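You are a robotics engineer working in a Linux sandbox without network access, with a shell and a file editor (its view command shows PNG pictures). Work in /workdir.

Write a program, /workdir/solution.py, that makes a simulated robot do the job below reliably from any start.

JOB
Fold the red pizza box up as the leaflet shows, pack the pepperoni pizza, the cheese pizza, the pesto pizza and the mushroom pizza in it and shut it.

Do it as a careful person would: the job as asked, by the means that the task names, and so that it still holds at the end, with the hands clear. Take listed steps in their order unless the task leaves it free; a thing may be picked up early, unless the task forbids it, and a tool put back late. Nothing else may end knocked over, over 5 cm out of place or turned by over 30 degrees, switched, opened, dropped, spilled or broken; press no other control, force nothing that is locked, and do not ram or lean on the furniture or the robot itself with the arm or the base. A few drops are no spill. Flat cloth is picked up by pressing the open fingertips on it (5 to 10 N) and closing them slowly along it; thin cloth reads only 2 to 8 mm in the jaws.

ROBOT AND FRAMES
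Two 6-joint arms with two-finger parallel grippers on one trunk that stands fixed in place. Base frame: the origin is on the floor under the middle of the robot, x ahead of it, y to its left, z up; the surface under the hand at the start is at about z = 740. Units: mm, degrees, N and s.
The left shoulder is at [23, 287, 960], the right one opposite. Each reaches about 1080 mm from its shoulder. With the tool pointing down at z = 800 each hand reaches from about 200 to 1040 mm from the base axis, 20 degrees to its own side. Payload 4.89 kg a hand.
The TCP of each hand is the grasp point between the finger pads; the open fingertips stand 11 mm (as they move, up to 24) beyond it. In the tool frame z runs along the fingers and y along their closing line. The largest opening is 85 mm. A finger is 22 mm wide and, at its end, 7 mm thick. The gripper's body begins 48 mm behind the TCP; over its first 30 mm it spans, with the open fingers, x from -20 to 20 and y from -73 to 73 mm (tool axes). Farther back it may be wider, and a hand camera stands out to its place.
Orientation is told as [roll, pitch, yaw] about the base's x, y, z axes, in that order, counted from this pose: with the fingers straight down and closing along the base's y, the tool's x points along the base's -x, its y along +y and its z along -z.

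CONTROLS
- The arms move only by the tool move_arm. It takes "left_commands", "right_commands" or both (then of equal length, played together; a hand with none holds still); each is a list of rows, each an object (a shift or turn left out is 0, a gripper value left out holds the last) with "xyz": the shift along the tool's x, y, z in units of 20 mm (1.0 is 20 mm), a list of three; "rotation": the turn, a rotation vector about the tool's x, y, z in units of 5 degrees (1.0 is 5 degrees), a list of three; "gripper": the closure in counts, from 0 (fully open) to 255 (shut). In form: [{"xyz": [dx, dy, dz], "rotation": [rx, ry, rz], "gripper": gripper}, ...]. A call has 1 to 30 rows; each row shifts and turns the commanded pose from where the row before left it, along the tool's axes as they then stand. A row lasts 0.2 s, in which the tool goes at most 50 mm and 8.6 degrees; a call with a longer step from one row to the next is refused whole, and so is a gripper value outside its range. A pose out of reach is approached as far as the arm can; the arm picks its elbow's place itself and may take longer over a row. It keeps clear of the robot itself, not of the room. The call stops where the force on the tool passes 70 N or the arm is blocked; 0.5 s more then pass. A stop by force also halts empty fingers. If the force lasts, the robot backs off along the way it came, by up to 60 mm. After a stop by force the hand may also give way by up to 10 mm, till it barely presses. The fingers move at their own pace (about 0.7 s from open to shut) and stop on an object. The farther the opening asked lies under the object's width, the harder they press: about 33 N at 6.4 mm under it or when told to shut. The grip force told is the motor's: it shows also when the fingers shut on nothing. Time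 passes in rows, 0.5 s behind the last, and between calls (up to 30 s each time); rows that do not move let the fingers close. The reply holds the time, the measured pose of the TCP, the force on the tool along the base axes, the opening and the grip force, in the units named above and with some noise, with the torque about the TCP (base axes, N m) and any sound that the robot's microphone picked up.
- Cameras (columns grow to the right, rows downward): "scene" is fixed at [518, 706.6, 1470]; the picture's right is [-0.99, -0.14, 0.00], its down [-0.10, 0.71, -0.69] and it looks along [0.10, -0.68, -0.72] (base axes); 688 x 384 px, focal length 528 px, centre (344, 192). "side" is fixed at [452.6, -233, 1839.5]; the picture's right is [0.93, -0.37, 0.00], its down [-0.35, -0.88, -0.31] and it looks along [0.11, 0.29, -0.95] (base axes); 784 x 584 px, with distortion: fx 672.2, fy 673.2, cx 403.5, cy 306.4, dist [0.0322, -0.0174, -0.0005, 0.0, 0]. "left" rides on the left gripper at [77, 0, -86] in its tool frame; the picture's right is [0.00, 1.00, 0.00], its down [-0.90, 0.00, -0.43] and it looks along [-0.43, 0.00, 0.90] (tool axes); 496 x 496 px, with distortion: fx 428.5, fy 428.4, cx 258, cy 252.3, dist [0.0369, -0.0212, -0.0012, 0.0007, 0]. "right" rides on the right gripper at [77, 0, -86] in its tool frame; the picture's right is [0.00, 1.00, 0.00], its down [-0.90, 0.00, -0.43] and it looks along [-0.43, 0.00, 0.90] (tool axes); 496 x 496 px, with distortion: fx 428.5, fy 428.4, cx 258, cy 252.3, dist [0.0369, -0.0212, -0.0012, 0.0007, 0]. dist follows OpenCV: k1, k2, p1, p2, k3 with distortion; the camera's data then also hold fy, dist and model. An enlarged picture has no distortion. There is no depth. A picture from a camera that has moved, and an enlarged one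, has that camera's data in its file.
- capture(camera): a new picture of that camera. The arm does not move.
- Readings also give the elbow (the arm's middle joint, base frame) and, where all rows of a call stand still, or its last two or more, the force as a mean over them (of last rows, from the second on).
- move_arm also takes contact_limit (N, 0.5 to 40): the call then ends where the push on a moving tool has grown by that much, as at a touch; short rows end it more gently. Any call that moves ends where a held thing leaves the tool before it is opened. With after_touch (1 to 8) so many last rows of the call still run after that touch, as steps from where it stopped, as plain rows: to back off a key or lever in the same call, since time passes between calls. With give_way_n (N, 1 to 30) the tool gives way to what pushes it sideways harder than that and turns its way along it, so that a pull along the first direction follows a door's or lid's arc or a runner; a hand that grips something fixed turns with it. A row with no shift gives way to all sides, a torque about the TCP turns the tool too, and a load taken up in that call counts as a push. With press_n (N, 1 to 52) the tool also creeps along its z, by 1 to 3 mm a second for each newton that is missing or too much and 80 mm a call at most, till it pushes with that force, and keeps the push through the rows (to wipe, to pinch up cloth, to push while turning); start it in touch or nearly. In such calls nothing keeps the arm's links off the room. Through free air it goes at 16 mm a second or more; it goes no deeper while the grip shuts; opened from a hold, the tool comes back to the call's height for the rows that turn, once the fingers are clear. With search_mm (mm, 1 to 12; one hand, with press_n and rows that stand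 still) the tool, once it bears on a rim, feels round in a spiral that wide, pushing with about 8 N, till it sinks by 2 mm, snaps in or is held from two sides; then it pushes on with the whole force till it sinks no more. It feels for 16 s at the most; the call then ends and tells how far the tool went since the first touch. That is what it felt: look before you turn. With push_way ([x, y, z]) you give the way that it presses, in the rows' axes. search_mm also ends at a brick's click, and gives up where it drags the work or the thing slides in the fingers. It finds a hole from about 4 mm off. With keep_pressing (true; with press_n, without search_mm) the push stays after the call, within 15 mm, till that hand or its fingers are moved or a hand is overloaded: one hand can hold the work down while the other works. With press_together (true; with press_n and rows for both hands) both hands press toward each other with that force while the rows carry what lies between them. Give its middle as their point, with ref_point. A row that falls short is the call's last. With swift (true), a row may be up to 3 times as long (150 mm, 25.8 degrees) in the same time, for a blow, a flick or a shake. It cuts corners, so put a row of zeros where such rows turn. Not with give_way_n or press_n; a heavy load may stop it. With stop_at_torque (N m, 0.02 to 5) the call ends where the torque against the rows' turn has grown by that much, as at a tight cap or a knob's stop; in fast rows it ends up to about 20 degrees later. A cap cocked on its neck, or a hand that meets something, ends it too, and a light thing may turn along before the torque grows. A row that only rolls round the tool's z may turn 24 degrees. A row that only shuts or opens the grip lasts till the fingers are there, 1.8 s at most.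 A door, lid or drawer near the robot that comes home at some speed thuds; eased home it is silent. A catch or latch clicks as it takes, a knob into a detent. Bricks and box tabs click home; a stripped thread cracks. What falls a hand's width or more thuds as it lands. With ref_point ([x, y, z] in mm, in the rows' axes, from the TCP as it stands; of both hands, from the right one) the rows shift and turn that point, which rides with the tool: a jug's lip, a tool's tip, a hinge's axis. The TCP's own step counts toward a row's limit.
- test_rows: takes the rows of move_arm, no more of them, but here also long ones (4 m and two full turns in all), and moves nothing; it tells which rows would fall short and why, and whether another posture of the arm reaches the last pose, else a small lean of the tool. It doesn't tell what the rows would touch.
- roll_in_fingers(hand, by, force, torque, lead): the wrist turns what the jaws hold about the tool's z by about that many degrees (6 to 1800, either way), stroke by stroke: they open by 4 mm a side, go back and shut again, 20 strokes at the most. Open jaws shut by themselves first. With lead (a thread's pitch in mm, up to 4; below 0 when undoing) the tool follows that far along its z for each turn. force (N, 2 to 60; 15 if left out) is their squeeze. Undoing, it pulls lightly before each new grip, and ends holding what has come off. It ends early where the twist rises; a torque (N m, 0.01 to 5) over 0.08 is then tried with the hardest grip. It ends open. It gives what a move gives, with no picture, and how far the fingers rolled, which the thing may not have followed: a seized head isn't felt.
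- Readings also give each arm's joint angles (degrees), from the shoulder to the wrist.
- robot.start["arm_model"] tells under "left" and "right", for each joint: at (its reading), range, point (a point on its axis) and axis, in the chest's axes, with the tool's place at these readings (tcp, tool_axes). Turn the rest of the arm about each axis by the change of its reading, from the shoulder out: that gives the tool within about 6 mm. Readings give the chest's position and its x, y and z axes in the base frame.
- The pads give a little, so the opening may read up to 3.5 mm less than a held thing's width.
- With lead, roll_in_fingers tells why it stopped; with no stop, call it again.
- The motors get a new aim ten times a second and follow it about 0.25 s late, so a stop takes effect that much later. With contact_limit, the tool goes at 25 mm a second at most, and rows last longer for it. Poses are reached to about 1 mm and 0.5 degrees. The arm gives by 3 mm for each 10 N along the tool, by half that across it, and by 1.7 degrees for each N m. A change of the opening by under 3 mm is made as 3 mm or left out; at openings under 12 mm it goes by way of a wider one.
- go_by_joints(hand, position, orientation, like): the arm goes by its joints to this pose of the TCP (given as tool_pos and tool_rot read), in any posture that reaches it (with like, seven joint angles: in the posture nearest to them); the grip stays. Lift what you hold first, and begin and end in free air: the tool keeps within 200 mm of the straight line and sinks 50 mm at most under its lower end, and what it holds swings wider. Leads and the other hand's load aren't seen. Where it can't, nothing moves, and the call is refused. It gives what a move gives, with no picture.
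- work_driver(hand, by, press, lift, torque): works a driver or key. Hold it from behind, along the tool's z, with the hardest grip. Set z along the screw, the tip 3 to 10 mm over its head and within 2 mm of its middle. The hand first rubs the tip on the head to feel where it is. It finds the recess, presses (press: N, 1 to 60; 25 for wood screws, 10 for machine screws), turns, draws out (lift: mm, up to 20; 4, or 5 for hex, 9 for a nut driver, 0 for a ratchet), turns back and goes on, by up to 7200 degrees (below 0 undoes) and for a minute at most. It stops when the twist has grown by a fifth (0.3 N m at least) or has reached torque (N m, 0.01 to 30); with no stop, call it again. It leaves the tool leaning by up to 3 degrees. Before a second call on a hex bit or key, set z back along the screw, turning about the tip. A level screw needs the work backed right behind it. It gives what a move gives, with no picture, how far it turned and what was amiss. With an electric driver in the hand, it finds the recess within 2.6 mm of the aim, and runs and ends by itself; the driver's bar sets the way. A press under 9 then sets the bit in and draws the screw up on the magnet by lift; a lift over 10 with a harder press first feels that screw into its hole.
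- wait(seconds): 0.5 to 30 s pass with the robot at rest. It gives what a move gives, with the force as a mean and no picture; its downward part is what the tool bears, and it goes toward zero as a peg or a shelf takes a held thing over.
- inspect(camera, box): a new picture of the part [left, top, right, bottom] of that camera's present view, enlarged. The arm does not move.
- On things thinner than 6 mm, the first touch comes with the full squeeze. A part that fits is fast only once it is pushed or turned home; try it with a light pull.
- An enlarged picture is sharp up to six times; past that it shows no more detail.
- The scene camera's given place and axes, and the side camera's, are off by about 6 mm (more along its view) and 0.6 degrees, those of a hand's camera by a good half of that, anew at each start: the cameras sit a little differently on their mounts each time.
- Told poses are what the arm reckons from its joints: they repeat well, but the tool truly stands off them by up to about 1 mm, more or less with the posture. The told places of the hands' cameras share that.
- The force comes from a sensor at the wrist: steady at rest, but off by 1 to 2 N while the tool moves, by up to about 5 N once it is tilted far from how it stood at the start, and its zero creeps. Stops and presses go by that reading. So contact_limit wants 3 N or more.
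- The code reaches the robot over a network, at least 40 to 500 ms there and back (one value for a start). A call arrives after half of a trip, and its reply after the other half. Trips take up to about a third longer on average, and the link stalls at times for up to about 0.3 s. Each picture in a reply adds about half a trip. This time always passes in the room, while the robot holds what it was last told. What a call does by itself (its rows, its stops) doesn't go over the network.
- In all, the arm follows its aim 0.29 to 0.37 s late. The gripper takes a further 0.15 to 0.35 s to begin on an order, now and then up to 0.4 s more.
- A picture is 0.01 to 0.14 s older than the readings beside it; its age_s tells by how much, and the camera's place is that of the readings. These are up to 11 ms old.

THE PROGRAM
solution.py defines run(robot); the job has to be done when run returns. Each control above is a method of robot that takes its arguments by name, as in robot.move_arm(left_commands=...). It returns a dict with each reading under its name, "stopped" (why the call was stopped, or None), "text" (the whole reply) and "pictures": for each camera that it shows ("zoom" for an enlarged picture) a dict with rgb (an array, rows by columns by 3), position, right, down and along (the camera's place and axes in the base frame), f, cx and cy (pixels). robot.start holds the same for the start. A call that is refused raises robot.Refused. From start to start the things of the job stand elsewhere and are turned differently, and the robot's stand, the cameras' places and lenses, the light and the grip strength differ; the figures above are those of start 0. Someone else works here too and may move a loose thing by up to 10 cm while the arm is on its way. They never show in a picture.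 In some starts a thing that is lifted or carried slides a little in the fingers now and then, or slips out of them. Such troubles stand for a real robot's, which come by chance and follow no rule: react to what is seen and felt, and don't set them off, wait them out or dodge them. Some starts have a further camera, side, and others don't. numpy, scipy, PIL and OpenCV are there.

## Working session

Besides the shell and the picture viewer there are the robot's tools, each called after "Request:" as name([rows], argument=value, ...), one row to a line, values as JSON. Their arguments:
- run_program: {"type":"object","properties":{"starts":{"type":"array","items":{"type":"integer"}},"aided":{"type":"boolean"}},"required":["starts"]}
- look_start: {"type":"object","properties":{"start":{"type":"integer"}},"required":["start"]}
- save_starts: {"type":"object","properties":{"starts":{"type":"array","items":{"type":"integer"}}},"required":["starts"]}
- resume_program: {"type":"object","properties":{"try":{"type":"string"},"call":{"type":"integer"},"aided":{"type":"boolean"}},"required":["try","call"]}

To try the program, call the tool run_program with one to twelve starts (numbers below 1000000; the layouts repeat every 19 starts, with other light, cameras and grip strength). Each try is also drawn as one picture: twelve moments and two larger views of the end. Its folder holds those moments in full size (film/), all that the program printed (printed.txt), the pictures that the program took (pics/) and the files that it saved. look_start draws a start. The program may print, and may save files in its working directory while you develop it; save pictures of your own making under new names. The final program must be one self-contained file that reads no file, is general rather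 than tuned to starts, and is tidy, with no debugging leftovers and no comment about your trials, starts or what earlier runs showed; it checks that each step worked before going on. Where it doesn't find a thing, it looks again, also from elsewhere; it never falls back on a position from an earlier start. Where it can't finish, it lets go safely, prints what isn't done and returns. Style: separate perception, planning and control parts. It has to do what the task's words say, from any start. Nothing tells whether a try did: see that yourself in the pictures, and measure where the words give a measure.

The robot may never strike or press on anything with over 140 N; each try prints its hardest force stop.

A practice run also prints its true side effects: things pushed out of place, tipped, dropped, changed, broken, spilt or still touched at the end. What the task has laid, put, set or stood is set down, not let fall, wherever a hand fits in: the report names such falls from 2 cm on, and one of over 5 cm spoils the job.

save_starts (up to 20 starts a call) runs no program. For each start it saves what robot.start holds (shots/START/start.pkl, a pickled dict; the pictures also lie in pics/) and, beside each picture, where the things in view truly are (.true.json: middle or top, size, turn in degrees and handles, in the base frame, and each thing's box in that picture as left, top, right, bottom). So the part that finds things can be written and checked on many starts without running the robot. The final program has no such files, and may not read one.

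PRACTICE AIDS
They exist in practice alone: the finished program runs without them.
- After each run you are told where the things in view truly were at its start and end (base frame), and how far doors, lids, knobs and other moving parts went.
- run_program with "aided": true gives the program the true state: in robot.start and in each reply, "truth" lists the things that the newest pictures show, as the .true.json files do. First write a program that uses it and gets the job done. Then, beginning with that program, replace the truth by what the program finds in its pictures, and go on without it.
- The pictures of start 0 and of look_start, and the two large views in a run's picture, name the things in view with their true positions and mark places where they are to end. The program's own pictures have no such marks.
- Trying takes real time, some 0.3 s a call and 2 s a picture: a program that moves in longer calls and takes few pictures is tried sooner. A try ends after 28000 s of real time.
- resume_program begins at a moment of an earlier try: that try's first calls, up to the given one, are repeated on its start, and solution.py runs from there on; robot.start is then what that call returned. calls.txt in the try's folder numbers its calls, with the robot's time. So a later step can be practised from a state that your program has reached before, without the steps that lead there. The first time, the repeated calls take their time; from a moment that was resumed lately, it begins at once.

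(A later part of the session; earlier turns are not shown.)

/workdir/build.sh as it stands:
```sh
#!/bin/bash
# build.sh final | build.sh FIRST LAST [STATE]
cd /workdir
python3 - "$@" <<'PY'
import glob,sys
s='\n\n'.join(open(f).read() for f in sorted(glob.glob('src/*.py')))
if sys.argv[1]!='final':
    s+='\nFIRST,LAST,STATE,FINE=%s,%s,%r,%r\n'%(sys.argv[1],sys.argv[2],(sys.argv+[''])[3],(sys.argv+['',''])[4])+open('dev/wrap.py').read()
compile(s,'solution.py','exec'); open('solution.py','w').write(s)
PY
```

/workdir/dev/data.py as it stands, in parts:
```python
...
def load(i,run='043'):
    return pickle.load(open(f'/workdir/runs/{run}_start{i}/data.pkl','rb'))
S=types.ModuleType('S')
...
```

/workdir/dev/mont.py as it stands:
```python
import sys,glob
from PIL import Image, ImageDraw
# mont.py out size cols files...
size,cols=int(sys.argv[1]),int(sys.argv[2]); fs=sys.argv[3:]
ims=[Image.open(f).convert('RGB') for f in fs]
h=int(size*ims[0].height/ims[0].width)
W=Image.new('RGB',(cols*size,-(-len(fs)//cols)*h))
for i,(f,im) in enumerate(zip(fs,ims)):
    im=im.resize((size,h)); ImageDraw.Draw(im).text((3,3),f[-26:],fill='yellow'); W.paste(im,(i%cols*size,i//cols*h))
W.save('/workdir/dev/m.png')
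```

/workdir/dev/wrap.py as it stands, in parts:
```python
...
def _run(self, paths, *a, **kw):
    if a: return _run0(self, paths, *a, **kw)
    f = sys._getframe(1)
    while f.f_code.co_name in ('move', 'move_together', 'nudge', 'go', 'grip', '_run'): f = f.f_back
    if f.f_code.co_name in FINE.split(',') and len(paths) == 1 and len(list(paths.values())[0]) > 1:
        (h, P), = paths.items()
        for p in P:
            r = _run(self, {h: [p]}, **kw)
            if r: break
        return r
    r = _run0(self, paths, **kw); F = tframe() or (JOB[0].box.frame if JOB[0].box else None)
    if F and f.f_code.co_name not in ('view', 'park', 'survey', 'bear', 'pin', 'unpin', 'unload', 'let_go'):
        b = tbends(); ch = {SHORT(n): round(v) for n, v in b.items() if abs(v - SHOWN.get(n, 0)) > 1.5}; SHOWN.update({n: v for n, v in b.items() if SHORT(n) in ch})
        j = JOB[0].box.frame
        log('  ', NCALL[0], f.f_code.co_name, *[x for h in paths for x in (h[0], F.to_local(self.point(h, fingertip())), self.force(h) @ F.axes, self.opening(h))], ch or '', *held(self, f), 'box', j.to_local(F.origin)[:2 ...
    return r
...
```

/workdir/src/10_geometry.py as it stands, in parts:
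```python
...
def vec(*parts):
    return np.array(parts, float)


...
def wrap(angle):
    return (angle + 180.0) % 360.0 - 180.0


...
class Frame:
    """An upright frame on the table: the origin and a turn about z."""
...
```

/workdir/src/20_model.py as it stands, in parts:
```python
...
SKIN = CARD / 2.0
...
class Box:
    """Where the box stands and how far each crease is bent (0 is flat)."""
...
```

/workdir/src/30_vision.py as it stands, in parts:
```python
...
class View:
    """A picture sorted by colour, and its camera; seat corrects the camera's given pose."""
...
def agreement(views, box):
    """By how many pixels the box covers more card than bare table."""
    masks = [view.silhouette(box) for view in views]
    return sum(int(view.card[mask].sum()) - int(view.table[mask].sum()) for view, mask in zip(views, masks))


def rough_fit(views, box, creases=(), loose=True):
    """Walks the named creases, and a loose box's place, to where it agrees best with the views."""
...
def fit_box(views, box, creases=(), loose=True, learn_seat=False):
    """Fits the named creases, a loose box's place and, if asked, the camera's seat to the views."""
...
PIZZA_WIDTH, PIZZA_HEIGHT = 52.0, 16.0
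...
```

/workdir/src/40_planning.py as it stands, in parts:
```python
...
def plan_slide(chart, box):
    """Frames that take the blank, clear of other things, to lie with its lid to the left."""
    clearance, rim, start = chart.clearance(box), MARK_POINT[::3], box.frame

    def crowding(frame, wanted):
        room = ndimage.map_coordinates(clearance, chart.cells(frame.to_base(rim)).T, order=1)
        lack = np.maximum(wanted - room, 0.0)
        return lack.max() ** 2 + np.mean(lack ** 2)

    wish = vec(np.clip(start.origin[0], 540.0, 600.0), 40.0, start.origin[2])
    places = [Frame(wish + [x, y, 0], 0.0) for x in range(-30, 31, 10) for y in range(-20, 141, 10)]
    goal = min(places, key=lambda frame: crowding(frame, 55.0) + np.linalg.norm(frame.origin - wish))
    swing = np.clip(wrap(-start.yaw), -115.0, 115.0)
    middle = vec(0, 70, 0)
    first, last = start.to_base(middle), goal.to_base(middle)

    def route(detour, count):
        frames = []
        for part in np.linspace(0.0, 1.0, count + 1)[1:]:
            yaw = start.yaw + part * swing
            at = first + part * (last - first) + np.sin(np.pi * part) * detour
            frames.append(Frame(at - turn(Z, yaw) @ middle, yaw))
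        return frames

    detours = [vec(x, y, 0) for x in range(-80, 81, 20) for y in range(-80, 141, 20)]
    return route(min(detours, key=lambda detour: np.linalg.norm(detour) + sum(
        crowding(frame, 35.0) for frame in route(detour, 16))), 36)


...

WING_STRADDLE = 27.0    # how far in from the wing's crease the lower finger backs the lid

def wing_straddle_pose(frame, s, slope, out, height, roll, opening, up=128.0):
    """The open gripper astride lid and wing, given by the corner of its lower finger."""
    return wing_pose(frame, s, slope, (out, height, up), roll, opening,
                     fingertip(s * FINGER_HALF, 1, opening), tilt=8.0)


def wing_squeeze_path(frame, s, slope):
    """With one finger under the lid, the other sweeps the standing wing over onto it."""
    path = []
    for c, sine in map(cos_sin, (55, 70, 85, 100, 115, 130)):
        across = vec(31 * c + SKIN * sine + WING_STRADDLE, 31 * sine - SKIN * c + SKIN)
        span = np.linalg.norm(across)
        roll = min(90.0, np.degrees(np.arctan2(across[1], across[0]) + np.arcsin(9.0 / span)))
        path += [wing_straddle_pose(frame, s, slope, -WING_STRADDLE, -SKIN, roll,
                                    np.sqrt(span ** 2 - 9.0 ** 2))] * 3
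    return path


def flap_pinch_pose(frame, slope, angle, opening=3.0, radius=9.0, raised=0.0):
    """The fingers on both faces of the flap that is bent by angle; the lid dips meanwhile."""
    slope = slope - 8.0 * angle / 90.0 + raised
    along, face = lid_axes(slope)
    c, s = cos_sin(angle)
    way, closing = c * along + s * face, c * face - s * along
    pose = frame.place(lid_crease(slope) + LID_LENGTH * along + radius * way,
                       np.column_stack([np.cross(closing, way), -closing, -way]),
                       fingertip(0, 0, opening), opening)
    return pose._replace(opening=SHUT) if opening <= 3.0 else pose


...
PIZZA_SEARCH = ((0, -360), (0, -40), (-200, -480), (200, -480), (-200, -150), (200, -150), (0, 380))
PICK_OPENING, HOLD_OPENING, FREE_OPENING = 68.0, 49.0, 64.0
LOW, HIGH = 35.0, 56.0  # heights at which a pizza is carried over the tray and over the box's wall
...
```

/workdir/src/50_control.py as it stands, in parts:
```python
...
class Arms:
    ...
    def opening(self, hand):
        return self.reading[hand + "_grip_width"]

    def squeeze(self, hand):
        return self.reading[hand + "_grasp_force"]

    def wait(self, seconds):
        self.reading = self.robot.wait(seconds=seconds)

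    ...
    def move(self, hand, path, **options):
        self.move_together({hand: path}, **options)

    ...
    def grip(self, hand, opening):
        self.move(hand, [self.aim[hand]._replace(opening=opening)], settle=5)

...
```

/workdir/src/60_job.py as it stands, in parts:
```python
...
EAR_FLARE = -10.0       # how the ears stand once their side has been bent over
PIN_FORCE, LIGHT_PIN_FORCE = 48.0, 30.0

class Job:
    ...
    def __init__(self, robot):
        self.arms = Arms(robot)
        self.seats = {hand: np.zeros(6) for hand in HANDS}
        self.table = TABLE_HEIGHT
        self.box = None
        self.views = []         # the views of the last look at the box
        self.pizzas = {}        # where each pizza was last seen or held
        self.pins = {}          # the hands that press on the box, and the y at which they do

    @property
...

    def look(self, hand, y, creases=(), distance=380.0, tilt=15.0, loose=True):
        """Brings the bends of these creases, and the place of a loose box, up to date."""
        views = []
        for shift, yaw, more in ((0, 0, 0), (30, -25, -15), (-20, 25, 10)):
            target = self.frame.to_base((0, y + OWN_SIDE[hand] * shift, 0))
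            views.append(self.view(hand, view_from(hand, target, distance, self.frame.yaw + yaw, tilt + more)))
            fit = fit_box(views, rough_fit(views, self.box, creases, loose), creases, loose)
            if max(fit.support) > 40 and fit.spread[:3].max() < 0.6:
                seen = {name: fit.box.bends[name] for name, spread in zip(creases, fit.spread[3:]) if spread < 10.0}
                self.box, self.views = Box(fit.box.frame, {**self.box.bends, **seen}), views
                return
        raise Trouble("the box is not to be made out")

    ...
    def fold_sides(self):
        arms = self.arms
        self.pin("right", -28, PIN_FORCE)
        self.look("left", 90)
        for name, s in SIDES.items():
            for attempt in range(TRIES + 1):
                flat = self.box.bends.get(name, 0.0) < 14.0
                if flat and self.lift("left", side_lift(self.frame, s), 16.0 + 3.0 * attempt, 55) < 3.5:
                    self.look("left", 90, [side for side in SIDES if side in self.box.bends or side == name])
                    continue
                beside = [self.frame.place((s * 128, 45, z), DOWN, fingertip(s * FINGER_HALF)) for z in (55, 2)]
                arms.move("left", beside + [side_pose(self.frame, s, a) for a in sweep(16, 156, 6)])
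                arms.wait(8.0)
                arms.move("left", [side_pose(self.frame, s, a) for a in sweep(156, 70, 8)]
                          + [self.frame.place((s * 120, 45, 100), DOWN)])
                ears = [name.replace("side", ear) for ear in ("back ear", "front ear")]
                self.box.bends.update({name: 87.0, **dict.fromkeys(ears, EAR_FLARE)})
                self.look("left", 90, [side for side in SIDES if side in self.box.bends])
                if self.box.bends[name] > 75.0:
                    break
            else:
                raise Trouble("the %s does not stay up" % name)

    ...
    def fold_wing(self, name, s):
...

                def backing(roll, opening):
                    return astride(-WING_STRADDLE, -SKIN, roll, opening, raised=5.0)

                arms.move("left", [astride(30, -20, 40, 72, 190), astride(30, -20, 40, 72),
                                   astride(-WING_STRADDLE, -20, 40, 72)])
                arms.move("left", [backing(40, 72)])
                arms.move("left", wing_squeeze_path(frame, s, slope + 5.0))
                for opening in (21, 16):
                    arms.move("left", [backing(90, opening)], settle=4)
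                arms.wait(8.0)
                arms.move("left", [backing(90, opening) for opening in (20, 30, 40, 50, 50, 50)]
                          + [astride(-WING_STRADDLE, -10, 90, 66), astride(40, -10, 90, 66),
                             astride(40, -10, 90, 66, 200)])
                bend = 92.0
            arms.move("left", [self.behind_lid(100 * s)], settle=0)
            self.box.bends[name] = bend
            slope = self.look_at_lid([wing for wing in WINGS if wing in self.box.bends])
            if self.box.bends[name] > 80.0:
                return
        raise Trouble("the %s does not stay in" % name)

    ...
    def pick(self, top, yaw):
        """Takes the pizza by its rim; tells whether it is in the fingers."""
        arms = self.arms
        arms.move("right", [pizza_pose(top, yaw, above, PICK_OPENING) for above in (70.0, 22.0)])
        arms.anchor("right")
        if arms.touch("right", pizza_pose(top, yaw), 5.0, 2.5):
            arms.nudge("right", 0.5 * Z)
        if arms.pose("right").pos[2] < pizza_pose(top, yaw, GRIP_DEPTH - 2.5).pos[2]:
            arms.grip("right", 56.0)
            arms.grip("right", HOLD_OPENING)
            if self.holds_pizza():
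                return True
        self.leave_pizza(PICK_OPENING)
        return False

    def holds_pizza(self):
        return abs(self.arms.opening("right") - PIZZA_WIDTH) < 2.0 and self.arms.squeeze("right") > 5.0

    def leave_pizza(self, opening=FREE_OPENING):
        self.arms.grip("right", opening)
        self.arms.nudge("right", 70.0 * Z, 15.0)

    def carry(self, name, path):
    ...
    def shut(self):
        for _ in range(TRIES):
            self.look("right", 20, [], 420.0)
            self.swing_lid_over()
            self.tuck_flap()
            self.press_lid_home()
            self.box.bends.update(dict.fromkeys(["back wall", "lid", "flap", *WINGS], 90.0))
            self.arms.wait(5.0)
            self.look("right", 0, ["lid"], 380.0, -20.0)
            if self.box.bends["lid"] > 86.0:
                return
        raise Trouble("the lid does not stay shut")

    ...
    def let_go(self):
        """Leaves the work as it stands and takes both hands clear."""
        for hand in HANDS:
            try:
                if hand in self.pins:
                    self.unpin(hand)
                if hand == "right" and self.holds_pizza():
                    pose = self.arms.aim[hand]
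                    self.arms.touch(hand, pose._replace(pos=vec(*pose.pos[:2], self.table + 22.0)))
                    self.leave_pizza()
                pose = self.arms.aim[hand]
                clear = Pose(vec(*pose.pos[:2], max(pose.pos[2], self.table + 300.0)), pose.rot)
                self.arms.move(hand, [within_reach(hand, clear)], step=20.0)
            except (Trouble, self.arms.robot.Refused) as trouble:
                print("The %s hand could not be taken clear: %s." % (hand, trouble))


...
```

```bash
cd /workdir && for s in 3 4 6; do grep FIT runs/059_start$s/log.txt | tail -1; done; sed -n '/STEP 10/,$p' runs/059_start4/log.txt | grep -v "changed by as much" | sed "s/ \+/ /g; s/'//g" | cut -c1-150;  sed -n '/STEP 9/,/STEP 10/p' runs/059_start[456]/log.txt | grep -E "left the|thud" ; grep -hE "carry|thud" runs/059_start[3456]/log.txt | awk '/thud/{print;next}{s=$0; sub(/.*(pep|che|pes|mus) \[/,"",s); sub(/\].*/,"",s); split(s,a," "); if (a[3]<-17.5 || a[1]^2+a[2]^2>9) print}' | sed "s/ \+/ /g" | cut -c1-120; python3 dev/mont.py 400 3 $(for s in 3 4 6; do ls runs/059_start$s/pics/*right.png | tail -1; done)
```

```text
 FIT look err [-0.4  2.5] -0.7 {'lid': (89.2, 94.2)} sp [0.3 0.1 0.1 0.2] [140] 
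 FIT look err [-1.5  1.1] -0.5 {'lid': (89.1, 93.9)} sp [0.2 0.1 0.1 0.1] [140] 
 FIT look err [ 1.4 -0.5] -0.2 {'lid': (89.4, 38.3)} sp [0.2 0.1 0.1 0.2] [151] 
STEP 10 shutting the lid call 356 t 919.0 [600. 40.8 740. ] -2.7 {lfe: 90, ls: 89, fw: 89, wt: 91, iw: 88, lbe: 90, rfe: 90, rs: 89, bw: 41, rbe: 89, 
 FIT look err [-1.4 -0.1] -0.2 sp [0.2 0.1 0.1] [110] 
 359 swing_lid_over r [ -1.5 -87.7 51.3] [-0.7 0.3 0.6] 0.0 box [1.6 0.2] 0.1
 360 touch r [ -0.8 -87.5 42.9] [-0.2 -0.2 0.9] 0.0 box [1.6 0.2] 0.1
 364 swing_lid_over l [-4.2 4.7 93.8] [1.9 0.4 0.8] 0.0 {bw: 91, lid: 60} box [1.6 0. ] 0.1
 366 tuck_flap r [ -1.3 -67.9 77.3] [-0.4 0.8 0.4] 85.1 {lid: 64} box [ 1.7 -2. ] 0.1
 367 tuck_flap l [ -3.5 110.7 29.3] [ 0.8 -0.4 0.1] 0.0 box [ 1.7 -2. ] 0.1
 368 tuck_flap r [ -1. -75.2 55.9] [0.2 0.8 0.7] 85.1 {lid: 75} box [ 0.7 -2. ] 0.1
 369 tuck_flap l [-2.4 98.6 29.6] [ 0.2 -0.2 -0.2] 0.0 box [ 0.7 -2. ] 0.1
 370 tuck_flap r [ -1.1 -57.3 70.1] [-0.2 0.2 0.7] 50.4 {bw: 88, lid: 78, flap: 59} box [ 0.8 -3. ] 0.1
 371 tuck_flap r [ -1.3 -41. 64.9] [-0.2 -4.9 1.3] 51.1 {bw: 85, lid: 80, flap: 110} box [ 1.1 -3. ] 0.5
 372 tuck_flap r [ -1.5 -42.7 50.5] [-0.2 -3.7 0.9] 51.1 {lid: 86, flap: 112} box [ 1.1 -3. ] 0.5
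 373 tuck_flap l [ -2.4 100.5 29.6] [ 0.7 2.2 -0. ] 0.0 {flap: 102} box [0.9 0.7] 0.5
 374 tuck_flap r [ -1.6 -76.9 57.2] [-0.9 0.8 -0.2] 64.0 {flap: 89} box [ 1. -1.3] 0.5
 375 press_lid_home r [ -1.3 -78.4 53.4] [-0.5 0.9 1.2] 64.0 {lid: 88} box [ 1. -1.3] 0.5
 376 press_lid_home r [ -1.1 -78.6 46. ] [-0.5 0.6 1.5] 64.0 {lid: 91, flap: 88} box [ 1. -1.3] 0.5
 377 press_lid_home r [ -1.3 -78.5 41.1] [-0.9 1. 1. ] 64.0 {bw: 87, lid: 93} box [ 1. -1.3] 0.5
 378 press_lid_home r [ -1.1 -78.6 39.4] [-0.7 0.8 1.8] 64.0 {flap: 86} box [ 1. -1.3] 0.5
 380 press_lid_home r [ -2.1 -79. 160.8] [-1.1 1.1 0.3] 64.0 box [ 1. -1.3] 0.3
 381 press_lid_home l [ -1.6 159.2 146.8] [ 0.2 -0.7 -0.1] 0.0 box [ 1. -1.3] 0.5
 FIT look err [-1.5 1.1] -0.5 {lid: (89.1, 93.9)} sp [0.2 0.1 0.1 0.1] [140] 
STEP 11 end call 385 t 992.2 [599.4 39.4 740. ] -2.4 {lfe: 90, ls: 89, fw: 89, wt: 91, iw: 88, lbe: 89, rfe: 90, rs: 89, bw: 87, rbe: 89, lid: 94, lw:
```

View /workdir/dev/m.png

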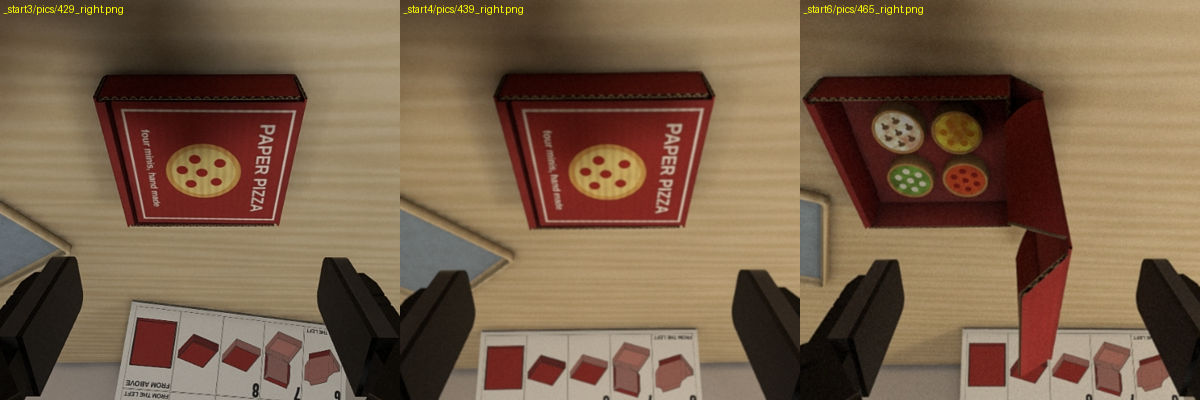

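```bash
cd /workdir && cat > dev/ed.py <<'E'
def sub(f, a, b, n=1):
    s=open(f).read(); assert s.count(a)>=1, (f,a); assert n!=1 or s.count(a)==1, (f,a,s.count(a)); open(f,'w').write(s.replace(a,b))
def between(f, a, b, new):
    s=open(f).read(); i=s.index(a); j=s.index(b,i) if b else len(s); open(f,'w').write(s[:i]+new+s[j:])
G='src/10_geometry.py'; M='src/20_model.py'; C='src/50_control.py'; V='src/30_vision.py'; P='src/40_planning.py'; J='src/60_job.py'; W='dev/wrap.py'
E
PYTHONPATH=dev python3 - <<'E'
from ed import *
sub(P,'''    wish = vec(np.clip(start.origin[0], 540.0, 600.0), 40.0, start.origin[2])
    places = [Frame(wish + [x, y, 0], 0.0) for x in range(-30, 31, 10) for y in range(-20, 141, 10)]
''','''    wish = vec(590.0, 40.0, start.origin[2])
    places = [Frame(wish + [x, y, 0], 0.0) for x in range(-20, 31, 10) for y in range(-20, 141, 10)]
''')
sub(P,'WING_STRADDLE = 27.0 ','WING_STRADDLE = 19.0 ')
between(P,'def wing_squeeze_path','def flap_pinch_pose','''def wing_squeeze_path(frame, s, slope):
    """With one finger under the lid, the other's corner sweeps the wing over by its face."""
    path = []
    for c, sine in map(cos_sin, (50, 65, 80, 95, 110, 125, 135)):
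        across = vec(26 * c + SKIN * sine + WING_STRADDLE, 26 * sine - SKIN * c + SKIN)
        roll = min(90.0, np.degrees(np.arctan2(across[1], across[0])))
        path += [wing_straddle_pose(frame, s, slope, -WING_STRADDLE, -SKIN, roll, np.linalg.norm(across))] * 3
    return path


''')
sub(J,'''                for opening in (21, 16):
                    arms.move("left", [backing(90, opening)], settle=4)
''','''                for asked in (14.0, 10.0, 6.0):
                    if arms.opening("left") > 13.0:
                        arms.move("left", [backing(90, 13.0)._replace(opening=asked)], settle=5)
''')
sub(J,'if self.box.bends[name] > 80.0:','if self.box.bends[name] > 90.0:')
sub(J,'                bend = 92.0','                bend = 85.0')
sub(J,'''        return abs(self.arms.opening("right") - PIZZA_WIDTH) < 2.0 and self.arms.squeeze("right") > 5.0
''','''        return abs(self.arms.opening("right") - PIZZA_WIDTH) < 2.0
''')
sub(C,'''    def squeeze(self, hand):
        return self.reading[hand + "_grasp_force"]

''','')
sub(J,'''                if hand == "right" and self.holds_pizza():''','''                if hand == "right" and self.carrying:''')
sub(J,'''        self.pizzas = {}        # where each pizza was last seen or held
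''','''        self.pizzas = {}        # where each pizza was last seen or held
        self.carrying = False
''')
sub(J,'''            if self.holds_pizza():
                return True
''','''            if self.holds_pizza():
                return True
''')
sub(J,'''        return abs(self.arms.opening("right") - PIZZA_WIDTH) < 2.0
''','''        self.carrying = abs(self.arms.opening("right") - PIZZA_WIDTH) < 2.0
        return self.carrying
''')
sub(J,'''        self.arms.grip("right", opening)
        self.arms.nudge''','''        self.arms.grip("right", opening)
        self.carrying = False
        self.arms.nudge''')
sub(P,'68.0, 49.0, 64.0','68.0, 48.0, 64.0')
sub(J,'''    def look(self, hand, y, creases=(), distance=380.0, tilt=15.0, loose=True):
        """Brings the bends of these creases, and the place of a loose box, up to date."""
''','''    def look(self, hand, y, creases=(), distance=380.0, tilt=15.0, loose=True, guesses=()):
        """Brings the bends of these creases, and the place of a loose box, up to date.

        guesses are sets of bends to try besides the noted ones.
        """
''')
sub(J,'''            fit = fit_box(views, rough_fit(views, self.box, creases, loose), creases, loose)
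''','''            rough = max((rough_fit(views, Box(self.frame, {**self.box.bends, **guess}), creases, loose)
                         for guess in ({}, *guesses)), key=lambda box: agreement(views, box))
            fit = fit_box(views, rough, creases, loose)
''')
sub(J,'''            self.look("right", 0, ["lid"], 380.0, -20.0)
            if self.box.bends["lid"] > 86.0:
''','''            self.look("right", 0, ["back wall", "lid"], 380.0, -20.0, guesses=OPEN_LIDS)
            if self.box.bends["back wall"] + self.box.bends["lid"] > 176.0:
''')
sub(J,'''PIN_FORCE, LIGHT''','''OPEN_LIDS = [{"back wall": wall, "lid": lid} for wall, lid in ((45, 0), (50, 40), (90, 20), (90, 55))]
PIN_FORCE, LIGHT''')
sub(W,"self.opening(h))]","self.opening(h), self.reading[h + '_grasp_force'])]")
E
./build.sh 0 10; cat > dev/t_shut.py <<'E'
import sys,json,pickle,glob; sys.path.insert(0,'dev')
from data import *
from PIL import Image
def pic(f):
    p=json.load(open(f[:-3]+'json')); p={k:np.array(v) if isinstance(v,list) else v for k,v in p.items()}
    p['rgb']=np.array(Image.open(f).convert('RGB')); return p
if __name__=='__main__':
  for s in (3,4,6):
    st=pickle.load(open(f'runs/059_start{s}/state10.pkl','rb')); seat=st[0]['seats']['right']
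    v=[S.View(pic(sorted(glob.glob(f'runs/059_start{s}/pics/*right.png'))[-1]),seat)]
    b={**st[1][2],**dict.fromkeys(["back wall", "lid", "flap","left wing","right wing"], 90.0)}; cr=['back wall','lid']
    R=[S.rough_fit(v,S.Box(S.Frame(*st[1][:2]),{**b,**g}),cr) for g in [{}]+[{"back wall": wall, "lid": lid} for wall, lid in ((45, 0), (50, 40), (90, 20), (90, 55))]]
    print([(S.agreement(v,r),round(r.bends['back wall']),round(r.bends['lid'])) for r in R])
    f=S.fit_box(v,max(R,key=lambda r:S.agreement(v,r)),cr); print(s,[f.box.bends[c] for c in cr],f.spread,f.support)
E
python3 dev/t_shut.py
```

```text
[(21597, 92, 90), (16971, -56, -27), (12128, 67, 40), (15784, 88, 20), (21038, 107, 72)]
3 [np.float64(86.68486732557339), np.float64(92.53636535637779)] [0.25 0.13 0.11 0.26 0.3 ] [197]
[(21800, 90, 90), (17005, -60, -23), (10794, 67, 40), (13763, 90, 20), (20823, 111, 72)]
4 [np.float64(86.94772701231405), np.float64(92.23439412437733)] [0.24 0.13 0.11 0.26 0.3 ] [202]
[(12527, 98, 90), (9114, -41, -50), (11181, 50, 48), (13434, 77, 16), (12498, 107, 72)]
6 [np.float64(50.31861585345426), np.float64(38.39841930214289)] [0.27 0.13 0.14 0.88 1.02] [111]
```

```bash
cd /workdir && PYTHONPATH=dev python3 - <<'E'
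from ed import *
sub(J,'''                arms.wait(8.0)
                arms.move("left", [backing(90, opening) for''','''                arms.wait(8.0)
                bend = 96.0 if arms.opening("left") < 15.0 else 75.0
                arms.move("left", [backing(90, opening) for''')
sub(J,'''                bend = 85.0
''','')
E
./build.sh 0 10
```

```text
(no output)
```

Request:
run_program(starts=[1,2,5,6,7,8], aided=true)

```text
start 1: the program ran to its end; ended at 1100 s after 396 calls; force stops 0; side effects: none; picture: runs/060_start1/film.png
truly, at the start (base frame, mm): red pizza box middle [525.0, 74.0, 741.0], turned -31.0 degrees; pepperoni pizza middle [573.0, -289.0, 753.0], turned 37.0 degrees; red pizza box inside top [526.0, 75.0, 743.0], turned -31.0 degrees; cheese pizza middle [643.0, -236.0, 753.0], turned 77.0 degrees; pesto pizza middle [520.0, -219.0, 753.0], turned 117.0 degrees; mushroom pizza middle [590.0, -166.0, 753.0], turned 157.0 degrees; red pizza box right side middle [613.0, 22.0, 741.0], turned to 0.0 degrees (shut 90.0, open 0.0); red pizza box right back ear middle [667.0, 114.0, 741.0], turned to 0.0 degrees (shut 90.0, open 0.0); red pizza box back wall middle [580.0, 166.0, 741.0], turned to -0.0 degrees (shut 90.0, open 0.0); red pizza box right front ear middle [558.0, -72.0, 741.0], turned to -0.0 degrees (shut 90.0, open 0.0); red pizza box front wall middle [471.0, -18.0, 741.0], turned to -0.0 degrees (shut 90.0, open 0.0); red pizza box right lid wing middle [713.0, 209.0, 741.0], turned to 0.0 degrees (shut 90.0, open 0.0); red pizza box wall top middle [458.0, -39.0, 741.0], turned to -0.0 degrees (shut 90.0, open 0.0); red pizza box left side middle [437.0, 126.0, 741.0], turned to 0.0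 degrees (shut 90.0, open 0.0); red pizza box lid middle [632.0, 254.0, 741.0], turned to 0.0 degrees (shut 90.0, open 0.0); red pizza box left back ear middle [492.0, 218.0, 741.0], turned to 0.0 degrees (shut 90.0, open 0.0)
truly, at the end (base frame, mm): red pizza box middle [565.0, 114.0, 741.0], turned -2.0 degrees; pepperoni pizza middle [597.0, 145.0, 751.0], turned 16.0 degrees; red pizza box inside top [565.0, 116.0, 743.0], turned -2.0 degrees; cheese pizza middle [534.0, 147.0, 751.0], turned 96.0 degrees; pesto pizza middle [594.0, 82.0, 751.0], turned 117.0 degrees; mushroom pizza middle [531.0, 84.0, 751.0], turned 157.0 degrees; red pizza box left lid wing middle [491.0, 121.0, 765.0], turned to 102.5 degrees (shut 90.0, open 0.0); red pizza box left side middle [483.0, 116.0, 762.0], turned to 89.3 degrees (shut 90.0, open 0.0); red pizza box lid middle [565.0, 121.0, 781.0], turned to 94.2 degrees (shut 90.0, open 0.0); red pizza box left back ear middle [509.0, 199.0, 762.0], turned to 89.3 degrees (shut 90.0, open 0.0); red pizza box wall top middle [563.0, 31.0, 783.0], turned to 89.9 degrees (shut 90.0, open 0.0); red pizza box left front ear middle [507.0, 32.0, 762.0], turned to 89.5 degrees (shut 90.0, open 0.0); red pizza box lid flap middle [563.0, 39.0, 763.0], turned to 85.2 degrees (shut 90.0, open 0.0); red pizza box inner wall middle [563.0, 34.0, 762.0], turned to 89.1 degrees (shut 90.0, open 0.0); red pizza box back wall middle [567.0, 202.0, 762.0], turned to 87.1 degrees (shut 90.0, open 0.0); red pizza box front wall middle [563.0, 27.0, 762.0], turned to 89.3 degrees (shut 90.0, open 0.0)
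truly, parts that move: red pizza box right side turns from 90 (shut) to 0 (open) degrees: 0 at the start, 0 to 145.9 on the way, 89.3 at the end; red pizza box right back ear turns from 90 (shut) to 0 (open) degrees: 0 at the start, -27.8 to 148.4 on the way, 89.3 at the end; red pizza box back wall turns from 90 (shut) to 0 (open) degrees: -0 at the start, -0 to 90.6 on the way, 87.1 at the end; red pizza box right front ear turns from 90 (shut) to 0 (open) degrees: -0 at the start, -27.8 to 150.6 on the way, 89.5 at the end; red pizza box front wall turns from 90 (shut) to 0 (open) degrees: -0 at the start, -0 to 90.6 on the way, 89.3 at the end; red pizza box right lid wing turns from 90 (shut) to 0 (open) degrees: 0 at the start, 0 to 172 on the way, 102.5 at the end; red pizza box wall top turns from 90 (shut) to 0 (open) degrees: -0 at the start, -0 to 97.8 on the way, 89.9 at the end; red pizza box left side turns from 90 (shut) to 0 (open) degrees: 0 at the start, 0 to 146.3 on the way, 89.3 at the end
The box is folded, packed and shut.

start 2: the program ran to its end; ended at 1023 s after 386 calls; force stops 0; side effects: none; picture: runs/060_start2/film.png
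truly, at the start (base frame, mm): red pizza box middle [475.0, -31.0, 741.0], turned -51.0 degrees; pepperoni pizza middle [450.0, -464.0, 753.0], turned 18.0 degrees; red pizza box inside top [476.0, -30.0, 743.0], turned -51.0 degrees; cheese pizza middle [534.0, -438.0, 753.0], turned 58.0 degrees; pesto pizza middle [423.0, -381.0, 753.0], turned 98.0 degrees; mushroom pizza middle [507.0, -354.0, 753.0], turned 138.0 degrees; red pizza box back wall middle [558.0, 37.0, 741.0], turned to -0.0 degrees (shut 90.0, open 0.0); red pizza box right back ear middle [622.0, -43.0, 741.0], turned to 0.0 degrees (shut 90.0, open 0.0); pizza project tray middle [479.0, -409.0, 748.0], turned 18.0 degrees; red pizza box right side middle [539.0, -110.0, 741.0], turned to 0.0 degrees (shut 90.0, open 0.0); red pizza box lid middle [637.0, 101.0, 741.0], turned to 0.0 degrees (shut 90.0, open 0.0); red pizza box left back ear middle [493.0, 116.0, 741.0], turned to 0.0 degrees (shut 90.0, open 0.0); red pizza box right lid wing middle [698.0, 31.0, 741.0], turned to 0.0 degrees (shut 90.0, open 0.0); red pizza box left side middle [410.0, 49.0, 741.0], turned to 0.0 degrees (shut 90.0, open 0.0); red pizza box left lid wing middle [581.0, 175.0, 741.0], turned to 0.0 degrees (shut 90.0, open 0.0); red pizza box front wall middle [391.0, -98.0, 741.0], turned to -0.0 degrees (shut 90.0, open 0.0)
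truly, at the end (base frame, mm): red pizza box middle [596.0, 39.0, 741.0], turned -2.0 degrees; pepperoni pizza middle [627.0, 70.0, 751.0], turned 17.0 degrees; red pizza box inside top [596.0, 40.0, 743.0], turned -2.0 degrees; cheese pizza middle [564.0, 72.0, 751.0], turned 28.0 degrees; pesto pizza middle [624.0, 6.0, 751.0], turned 98.0 degrees; mushroom pizza middle [562.0, 9.0, 751.0], turned 168.0 degrees; red pizza box left lid wing middle [519.0, 46.0, 765.0], turned to 90.8 degrees (shut 90.0, open 0.0); red pizza box left side middle [514.0, 42.0, 762.0], turned to 89.3 degrees (shut 90.0, open 0.0); red pizza box lid middle [596.0, 46.0, 781.0], turned to 94.2 degrees (shut 90.0, open 0.0); red pizza box left back ear middle [541.0, 124.0, 762.0], turned to 89.3 degrees (shut 90.0, open 0.0); red pizza box left front ear middle [537.0, -43.0, 762.0], turned to 89.5 degrees (shut 90.0, open 0.0); red pizza box wall top middle [593.0, -45.0, 783.0], turned to 90.5 degrees (shut 90.0, open 0.0); red pizza box lid flap middle [593.0, -37.0, 763.0], turned to 85.2 degrees (shut 90.0, open 0.0); red pizza box inner wall middle [593.0, -41.0, 762.0], turned to 88.5 degrees (shut 90.0, open 0.0); red pizza box back wall middle [599.0, 126.0, 762.0], turned to 87.0 degrees (shut 90.0, open 0.0); red pizza box front wall middle [593.0, -48.0, 762.0], turned to 89.3 degrees (shut 90.0, open 0.0)
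truly, parts that move: red pizza box back wall turns from 90 (shut) to 0 (open) degrees: -0 at the start, -0 to 90.6 on the way, 87 at the end; red pizza box right back ear turns from 90 (shut) to 0 (open) degrees: 0 at the start, -21.6 to 151.2 on the way, 89.3 at the end; red pizza box right side turns from 90 (shut) to 0 (open) degrees: 0 at the start, 0 to 143.7 on the way, 89.3 at the end; red pizza box lid turns from 90 (shut) to 0 (open) degrees: 0 at the start, -3.6 to 94.2 on the way, 94.2 at the end; red pizza box left back ear turns from 90 (shut) to 0 (open) degrees: 0 at the start, -29.9 to 151.5 on the way, 89.3 at the end; red pizza box right lid wing turns from 90 (shut) to 0 (open) degrees: 0 at the start, 0 to 160.8 on the way, 87.9 at the end; red pizza box left side turns from 90 (shut) to 0 (open) degrees: 0 at the start, 0 to 146.9 on the way, 89.3 at the end; red pizza box left lid wing turns from 90 (shut) to 0 (open) degrees: 0 at the start, -0.8 to 157.6 on the way, 90.8 at the end
The box is folded, packed and shut.

start 5: the program ran to its end; ended at 1061 s after 406 calls; force stops 0; side effects: none; picture: runs/060_start5/film.png
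truly, at the start (base frame, mm): red pizza box middle [417.0, 113.0, 741.0], turned -33.0 degrees; pepperoni pizza middle [382.0, -188.0, 753.0], turned -86.0 degrees; red pizza box inside top [418.0, 114.0, 743.0], turned -33.0 degrees; cheese pizza middle [388.0, -276.0, 753.0], turned -46.0 degrees; pesto pizza middle [470.0, -183.0, 753.0], turned -6.0 degrees; mushroom pizza middle [476.0, -271.0, 753.0], turned 34.0 degrees; pizza box leaflet middle [858.0, 82.0, 873.0], turned -94.0 degrees; red pizza box right lid wing middle [610.0, 239.0, 741.0], turned to 0.0 degrees (shut 90.0, open 0.0); red pizza box right back ear middle [560.0, 146.0, 741.0], turned to 0.0 degrees (shut 90.0, open 0.0); red pizza box lid middle [531.0, 288.0, 741.0], turned to 0.0 degrees (shut 90.0, open 0.0); red pizza box lid flap middle [585.0, 369.0, 741.0], turned to 0.0 degrees (shut 90.0, open 0.0); red pizza box back wall middle [476.0, 202.0, 741.0], turned to -0.0 degrees (shut 90.0, open 0.0); red pizza box right side middle [502.0, 57.0, 741.0], turned to 0.0 degrees (shut 90.0, open 0.0); red pizza box left lid wing middle [455.0, 341.0, 741.0], turned to 0.0 degrees (shut 90.0, open 0.0); pizza project tray middle [429.0, -229.0, 748.0], turned -86.0 degrees; red pizza box left back ear middle [390.0, 258.0, 741.0], turned to 0.0 degrees (shut 90.0, open 0.0)
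truly, at the end (base frame, mm): red pizza box middle [579.0, 89.0, 741.0], turned 0.0 degrees; pepperoni pizza middle [608.0, 122.0, 751.0], turned -86.0 degrees; red pizza box inside top [579.0, 91.0, 743.0], turned 0.0 degrees; cheese pizza middle [547.0, 121.0, 751.0], turned -45.0 degrees; pesto pizza middle [610.0, 59.0, 751.0], turned -5.0 degrees; mushroom pizza middle [547.0, 58.0, 751.0], turned 35.0 degrees; red pizza box left lid wing middle [504.0, 93.0, 766.0], turned to 97.8 degrees (shut 90.0, open 0.0); red pizza box left side middle [497.0, 89.0, 762.0], turned to 89.2 degrees (shut 90.0, open 0.0); red pizza box lid middle [579.0, 97.0, 781.0], turned to 93.7 degrees (shut 90.0, open 0.0); red pizza box left back ear middle [520.0, 173.0, 762.0], turned to 89.3 degrees (shut 90.0, open 0.0); red pizza box left front ear middle [523.0, 6.0, 762.0], turned to 89.5 degrees (shut 90.0, open 0.0); red pizza box wall top middle [580.0, 6.0, 782.0], turned to 91.4 degrees (shut 90.0, open 0.0); red pizza box lid flap middle [580.0, 14.0, 764.0], turned to 85.7 degrees (shut 90.0, open 0.0); red pizza box back wall middle [578.0, 177.0, 762.0], turned to 87.0 degrees (shut 90.0, open 0.0); red pizza box inner wall middle [580.0, 10.0, 762.0], turned to 87.6 degrees (shut 90.0, open 0.0); red pizza box front wall middle [580.0, 3.0, 762.0], turned to 89.3 degrees (shut 90.0, open 0.0)
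truly, parts that move: red pizza box right lid wing turns from 90 (shut) to 0 (open) degrees: 0 at the start, 0 to 172 on the way, 102.4 at the end; red pizza box right back ear turns from 90 (shut) to 0 (open) degrees: 0 at the start, -26.8 to 149.9 on the way, 89.3 at the end; red pizza box lid turns from 90 (shut) to 0 (open) degrees: 0 at the start, -8 to 93.7 on the way, 93.7 at the end; red pizza box lid flap turns from 90 (shut) to 0 (open) degrees: 0 at the start, -3.3 to 108.6 on the way, 85.7 at the end; red pizza box back wall turns from 90 (shut) to 0 (open) degrees: -0 at the start, -0 to 90.6 on the way, 87 at the end; red pizza box right side turns from 90 (shut) to 0 (open) degrees: 0 at the start, 0 to 145.6 on the way, 89.2 at the end; red pizza box left lid wing turns from 90 (shut) to 0 (open) degrees: 0 at the start, -0.4 to 167.1 on the way, 97.8 at the end; red pizza box left back ear turns from 90 (shut) to 0 (open) degrees: 0 at the start, -27.5 to 153.5 on the way, 89.3 at the end
The box is folded, packed and shut.

start 6: the program ran to its end; ended at 1107 s after 403 calls; force stops 0; side effects: none; picture: runs/060_start6/film.png
truly, at the start (base frame, mm): red pizza box middle [708.0, 99.0, 741.0], turned 46.0 degrees; pepperoni pizza middle [784.0, -296.0, 753.0], turned 158.0 degrees; red pizza box inside top [707.0, 100.0, 743.0], turned 46.0 degrees; cheese pizza middle [702.0, -264.0, 753.0], turned -162.0 degrees; pesto pizza middle [752.0, -378.0, 753.0], turned -121.0 degrees; mushroom pizza middle [670.0, -346.0, 753.0], turned -82.0 degrees; red pizza box left back ear middle [560.0, 101.0, 741.0], turned to 0.0 degrees (shut 90.0, open 0.0); red pizza box left side middle [637.0, 26.0, 741.0], turned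 to 0.0 degrees (shut 90.0, open 0.0); pizza project tray middle [727.0, -321.0, 748.0], turned 158.0 degrees; red pizza box back wall middle [631.0, 174.0, 741.0], turned to -0.0 degrees (shut 90.0, open 0.0); red pizza box left lid wing middle [491.0, 181.0, 741.0], turned to 0.0 degrees (shut 90.0, open 0.0); red pizza box left front ear middle [715.0, -50.0, 741.0], turned to -0.0 degrees (shut 90.0, open 0.0); red pizza box lid middle [558.0, 245.0, 741.0], turned to 0.0 degrees (shut 90.0, open 0.0); red pizza box front wall middle [785.0, 24.0, 741.0], turned to -0.0 degrees (shut 90.0, open 0.0); red pizza box wall top middle [802.0, 8.0, 741.0], turned to -0.0 degrees (shut 90.0, open 0.0); red pizza box right back ear middle [703.0, 247.0, 741.0], turned to 0.0 degrees (shut 90.0, open 0.0)
truly, at the end (base frame, mm): red pizza box middle [599.0, 32.0, 741.0], turned 2.0 degrees; pepperoni pizza middle [629.0, 66.0, 751.0], turned -172.0 degrees; red pizza box inside top [599.0, 33.0, 743.0], turned 2.0 degrees; cheese pizza middle [566.0, 63.0, 751.0], turned -151.0 degrees; pesto pizza middle [629.0, 2.0, 751.0], turned -81.0 degrees; mushroom pizza middle [569.0, 0.0, 751.0], turned -102.0 degrees; red pizza box left lid wing middle [522.0, 34.0, 765.0], turned to 90.0 degrees (shut 90.0, open 0.0); red pizza box left side middle [517.0, 29.0, 762.0], turned to 89.3 degrees (shut 90.0, open 0.0); red pizza box lid middle [599.0, 39.0, 781.0], turned to 94.2 degrees (shut 90.0, open 0.0); red pizza box left back ear middle [538.0, 113.0, 762.0], turned to 89.3 degrees (shut 90.0, open 0.0); red pizza box left front ear middle [546.0, -53.0, 762.0], turned to 89.5 degrees (shut 90.0, open 0.0); red pizza box wall top middle [602.0, -52.0, 783.0], turned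 to 90.3 degrees (shut 90.0, open 0.0); red pizza box lid flap middle [601.0, -43.0, 763.0], turned to 85.2 degrees (shut 90.0, open 0.0); red pizza box back wall middle [596.0, 119.0, 762.0], turned to 87.0 degrees (shut 90.0, open 0.0); red pizza box inner wall middle [601.0, -48.0, 762.0], turned to 88.7 degrees (shut 90.0, open 0.0); red pizza box front wall middle [602.0, -55.0, 762.0], turned to 89.3 degrees (shut 90.0, open 0.0)
truly, parts that move: red pizza box left back ear turns from 90 (shut) to 0 (open) degrees: 0 at the start, -27.9 to 150.5 on the way, 89.3 at the end; red pizza box left side turns from 90 (shut) to 0 (open) degrees: 0 at the start, 0 to 146.4 on the way, 89.3 at the end; red pizza box back wall turns from 90 (shut) to 0 (open) degrees: -0 at the start, -0 to 90.6 on the way, 87 at the end; red pizza box left lid wing turns from 90 (shut) to 0 (open) degrees: 0 at the start, -0.1 to 152 on the way, 90 at the end; red pizza box left front ear turns from 90 (shut) to 0 (open) degrees: -0 at the start, -27.9 to 150 on the way, 89.5 at the end; red pizza box lid turns from 90 (shut) to 0 (open) degrees: 0 at the start, -2.9 to 94.2 on the way, 94.2 at the end; red pizza box front wall turns from 90 (shut) to 0 (open) degrees: -0 at the start, -0 to 90.6 on the way, 89.3 at the end; red pizza box wall top turns from 90 (shut) to 0 (open) degrees: -0 at the start, -0 to 98.4 on the way, 90.3 at the end
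The box is folded, packed and shut.

start 7: the program ran to its end; ended at 1184 s after 412 calls; force stops 0; side effects: none; picture: runs/060_start7/film.png
truly, at the start (base frame, mm): red pizza box middle [419.0, 130.0, 741.0], turned -28.0 degrees; pepperoni pizza middle [498.0, -228.0, 753.0], turned -2.0 degrees; red pizza box inside top [420.0, 131.0, 743.0], turned -28.0 degrees; cheese pizza middle [586.0, -231.0, 753.0], turned 38.0 degrees; pesto pizza middle [501.0, -140.0, 753.0], turned 78.0 degrees; mushroom pizza middle [589.0, -143.0, 753.0], turned 118.0 degrees; pizza project tray middle [543.0, -185.0, 748.0], turned -2.0 degrees; red pizza box right back ear middle [559.0, 176.0, 741.0], turned to 0.0 degrees (shut 90.0, open 0.0); red pizza box back wall middle [470.0, 224.0, 741.0], turned to -0.0 degrees (shut 90.0, open 0.0); red pizza box right side middle [509.0, 82.0, 741.0], turned to 0.0 degrees (shut 90.0, open 0.0); red pizza box right lid wing middle [601.0, 273.0, 741.0], turned to 0.0 degrees (shut 90.0, open 0.0); red pizza box lid middle [518.0, 314.0, 741.0], turned to 0.0 degrees (shut 90.0, open 0.0); red pizza box left back ear middle [379.0, 272.0, 741.0], turned to 0.0 degrees (shut 90.0, open 0.0); red pizza box right front ear middle [458.0, -14.0, 741.0], turned to -0.0 degrees (shut 90.0, open 0.0); red pizza box left side middle [329.0, 178.0, 741.0], turned to 0.0 degrees (shut 90.0, open 0.0); red pizza box front wall middle [369.0, 35.0, 741.0], turned to -0.0 degrees (shut 90.0, open 0.0)
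truly, at the end (base frame, mm): red pizza box middle [590.0, 141.0, 741.0], turned -3.0 degrees; pepperoni pizza middle [621.0, 173.0, 751.0], turned 43.0 degrees; red pizza box inside top [590.0, 143.0, 743.0], turned -3.0 degrees; cheese pizza middle [559.0, 175.0, 751.0], turned 37.0 degrees; pesto pizza middle [617.0, 108.0, 751.0], turned 88.0 degrees; mushroom pizza middle [556.0, 111.0, 751.0], turned 107.0 degrees; red pizza box left lid wing middle [514.0, 149.0, 766.0], turned to 93.6 degrees (shut 90.0, open 0.0); red pizza box left side middle [508.0, 145.0, 762.0], turned to 89.2 degrees (shut 90.0, open 0.0); red pizza box lid middle [590.0, 148.0, 781.0], turned to 93.9 degrees (shut 90.0, open 0.0); red pizza box left back ear middle [535.0, 227.0, 762.0], turned to 89.3 degrees (shut 90.0, open 0.0); red pizza box left front ear middle [530.0, 60.0, 762.0], turned to 89.5 degrees (shut 90.0, open 0.0); red pizza box wall top middle [586.0, 58.0, 783.0], turned to 90.2 degrees (shut 90.0, open 0.0); red pizza box lid flap middle [586.0, 66.0, 764.0], turned to 85.5 degrees (shut 90.0, open 0.0); red pizza box inner wall middle [586.0, 62.0, 762.0], turned to 88.8 degrees (shut 90.0, open 0.0); red pizza box front wall middle [586.0, 55.0, 762.0], turned to 89.3 degrees (shut 90.0, open 0.0); red pizza box back wall middle [594.0, 229.0, 762.0], turned to 87.0 degrees (shut 90.0, open 0.0)
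truly, parts that move: red pizza box right back ear turns from 90 (shut) to 0 (open) degrees: 0 at the start, -25.9 to 149.1 on the way, 89.3 at the end; red pizza box back wall turns from 90 (shut) to 0 (open) degrees: -0 at the start, -0 to 90.6 on the way, 87 at the end; red pizza box right side turns from 90 (shut) to 0 (open) degrees: 0 at the start, 0 to 145.2 on the way, 89.2 at the end; red pizza box right lid wing turns from 90 (shut) to 0 (open) degrees: 0 at the start, 0 to 155.9 on the way, 92.5 at the end; red pizza box lid turns from 90 (shut) to 0 (open) degrees: 0 at the start, -3.1 to 93.9 on the way, 93.9 at the end; red pizza box left back ear turns from 90 (shut) to 0 (open) degrees: 0 at the start, -27.1 to 150.7 on the way, 89.3 at the end; red pizza box right front ear turns from 90 (shut) to 0 (open) degrees: -0 at the start, -25.9 to 150.2 on the way, 89.5 at the end; red pizza box left side turns from 90 (shut) to 0 (open) degrees: 0 at the start, 0 to 145.7 on the way, 89.2 at the end
The box is folded, packed and shut.

start 8: the program ran to its end; ended at 75 s after 28 calls; force stops 4, the hardest at 72 N; side effects: none; picture: runs/060_start8/film.png
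truly, at the start (base frame, mm): red pizza box middle [462.0, -62.0, 741.0], turned -90.0 degrees; pepperoni pizza middle [421.0, -425.0, 753.0], turned -59.0 degrees; red pizza box inside top [464.0, -62.0, 743.0], turned -90.0 degrees; cheese pizza middle [466.0, -500.0, 753.0], turned -19.0 degrees; pesto pizza middle [496.0, -379.0, 753.0], turned 21.0 degrees; mushroom pizza middle [542.0, -454.0, 753.0], turned 61.0 degrees; red pizza box left side middle [463.0, 40.0, 741.0], turned to 0.0 degrees (shut 90.0, open 0.0); red pizza box back wall middle [569.0, -63.0, 741.0], turned to -0.0 degrees (shut 90.0, open 0.0); red pizza box front wall middle [355.0, -62.0, 741.0], turned to -0.0 degrees (shut 90.0, open 0.0); red pizza box left back ear middle [569.0, 39.0, 741.0], turned to 0.0 degrees (shut 90.0, open 0.0); red pizza box right side middle [462.0, -165.0, 741.0], turned to 0.0 degrees (shut 90.0, open 0.0); red pizza box left front ear middle [354.0, 40.0, 741.0], turned to -0.0 degrees (shut 90.0, open 0.0); red pizza box wall top middle [331.0, -62.0, 741.0], turned to -0.0 degrees (shut 90.0, open 0.0); red pizza box right back ear middle [568.0, -165.0, 741.0], turned to 0.0 degrees (shut 90.0, open 0.0); red pizza box inner wall middle [308.0, -62.0, 741.0], turned to -0.0 degrees (shut 90.0, open 0.0); red pizza box right front ear middle [353.0, -164.0, 741.0], turned to -0.0 degrees (shut 90.0, open 0.0)
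truly, at the end (base frame, mm): red pizza box middle [462.0, -62.0, 741.0], turned -90.0 degrees; pepperoni pizza middle [421.0, -425.0, 753.0], turned -59.0 degrees; red pizza box inside top [464.0, -62.0, 743.0], turned -90.0 degrees; cheese pizza middle [466.0, -500.0, 753.0], turned -19.0 degrees; pesto pizza middle [496.0, -379.0, 753.0], turned 21.0 degrees; mushroom pizza middle [542.0, -454.0, 753.0], turned 61.0 degrees; red pizza box left back ear middle [569.0, 39.0, 741.0], turned to 0.0 degrees (shut 90.0, open 0.0); red pizza box right front ear middle [353.0, -164.0, 741.0], turned to -0.0 degrees (shut 90.0, open 0.0); red pizza box left lid wing middle [675.0, 29.0, 741.0], turned to 0.0 degrees (shut 90.0, open 0.0); red pizza box inner wall middle [308.0, -62.0, 741.0], turned to -0.0 degrees (shut 90.0, open 0.0); red pizza box wall top middle [331.0, -62.0, 741.0], turned to -0.0 degrees (shut 90.0, open 0.0); red pizza box front wall middle [355.0, -62.0, 741.0], turned to -0.0 degrees (shut 90.0, open 0.0); red pizza box back wall middle [569.0, -63.0, 741.0], turned to -0.0 degrees (shut 90.0, open 0.0); red pizza box lid middle [671.0, -63.0, 741.0], turned to 0.0 degrees (shut 90.0, open 0.0); red pizza box left side middle [463.0, 40.0, 741.0], turned to 0.0 degrees (shut 90.0, open 0.0); red pizza box right side middle [462.0, -165.0, 741.0], turned to 0.0 degrees (shut 90.0, open 0.0)
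truly, parts that move: red pizza box left side turns from 90 (shut) to 0 (open) degrees: 0 at the start, 0 to 0 on the way, 0 at the end; red pizza box back wall turns from 90 (shut) to 0 (open) degrees: -0 at the start, -0 to -0 on the way, -0 at the end; red pizza box front wall turns from 90 (shut) to 0 (open) degrees: -0 at the start, -0 to -0 on the way, -0 at the end; red pizza box left back ear turns from 90 (shut) to 0 (open) degrees: 0 at the start, 0 to 0 on the way, 0 at the end; red pizza box right side turns from 90 (shut) to 0 (open) degrees: 0 at the start, 0 to 0 on the way, 0 at the end; red pizza box left front ear turns from 90 (shut) to 0 (open) degrees: -0 at the start, -0 to -0 on the way, -0 at the end; red pizza box wall top turns from 90 (shut) to 0 (open) degrees: -0 at the start, -0 to -0 on the way, -0 at the end; red pizza box right back ear turns from 90 (shut) to 0 (open) degrees: 0 at the start, 0 to 0 on the way, 0 at the end
Not done: laying the box ready, folding the sides, folding the back ears, folding the front ears, rolling the front wall, locking the front wall, raising the back wall, folding the lid's wings, folding the lid's flap, packing the pizzas, shutting the lid; the arm was stopped (stopped in row 30 (right hand): the force on the tool passed its limit at 72 N (the readings are from after the stop); the commanded pose is now the measured one).
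```

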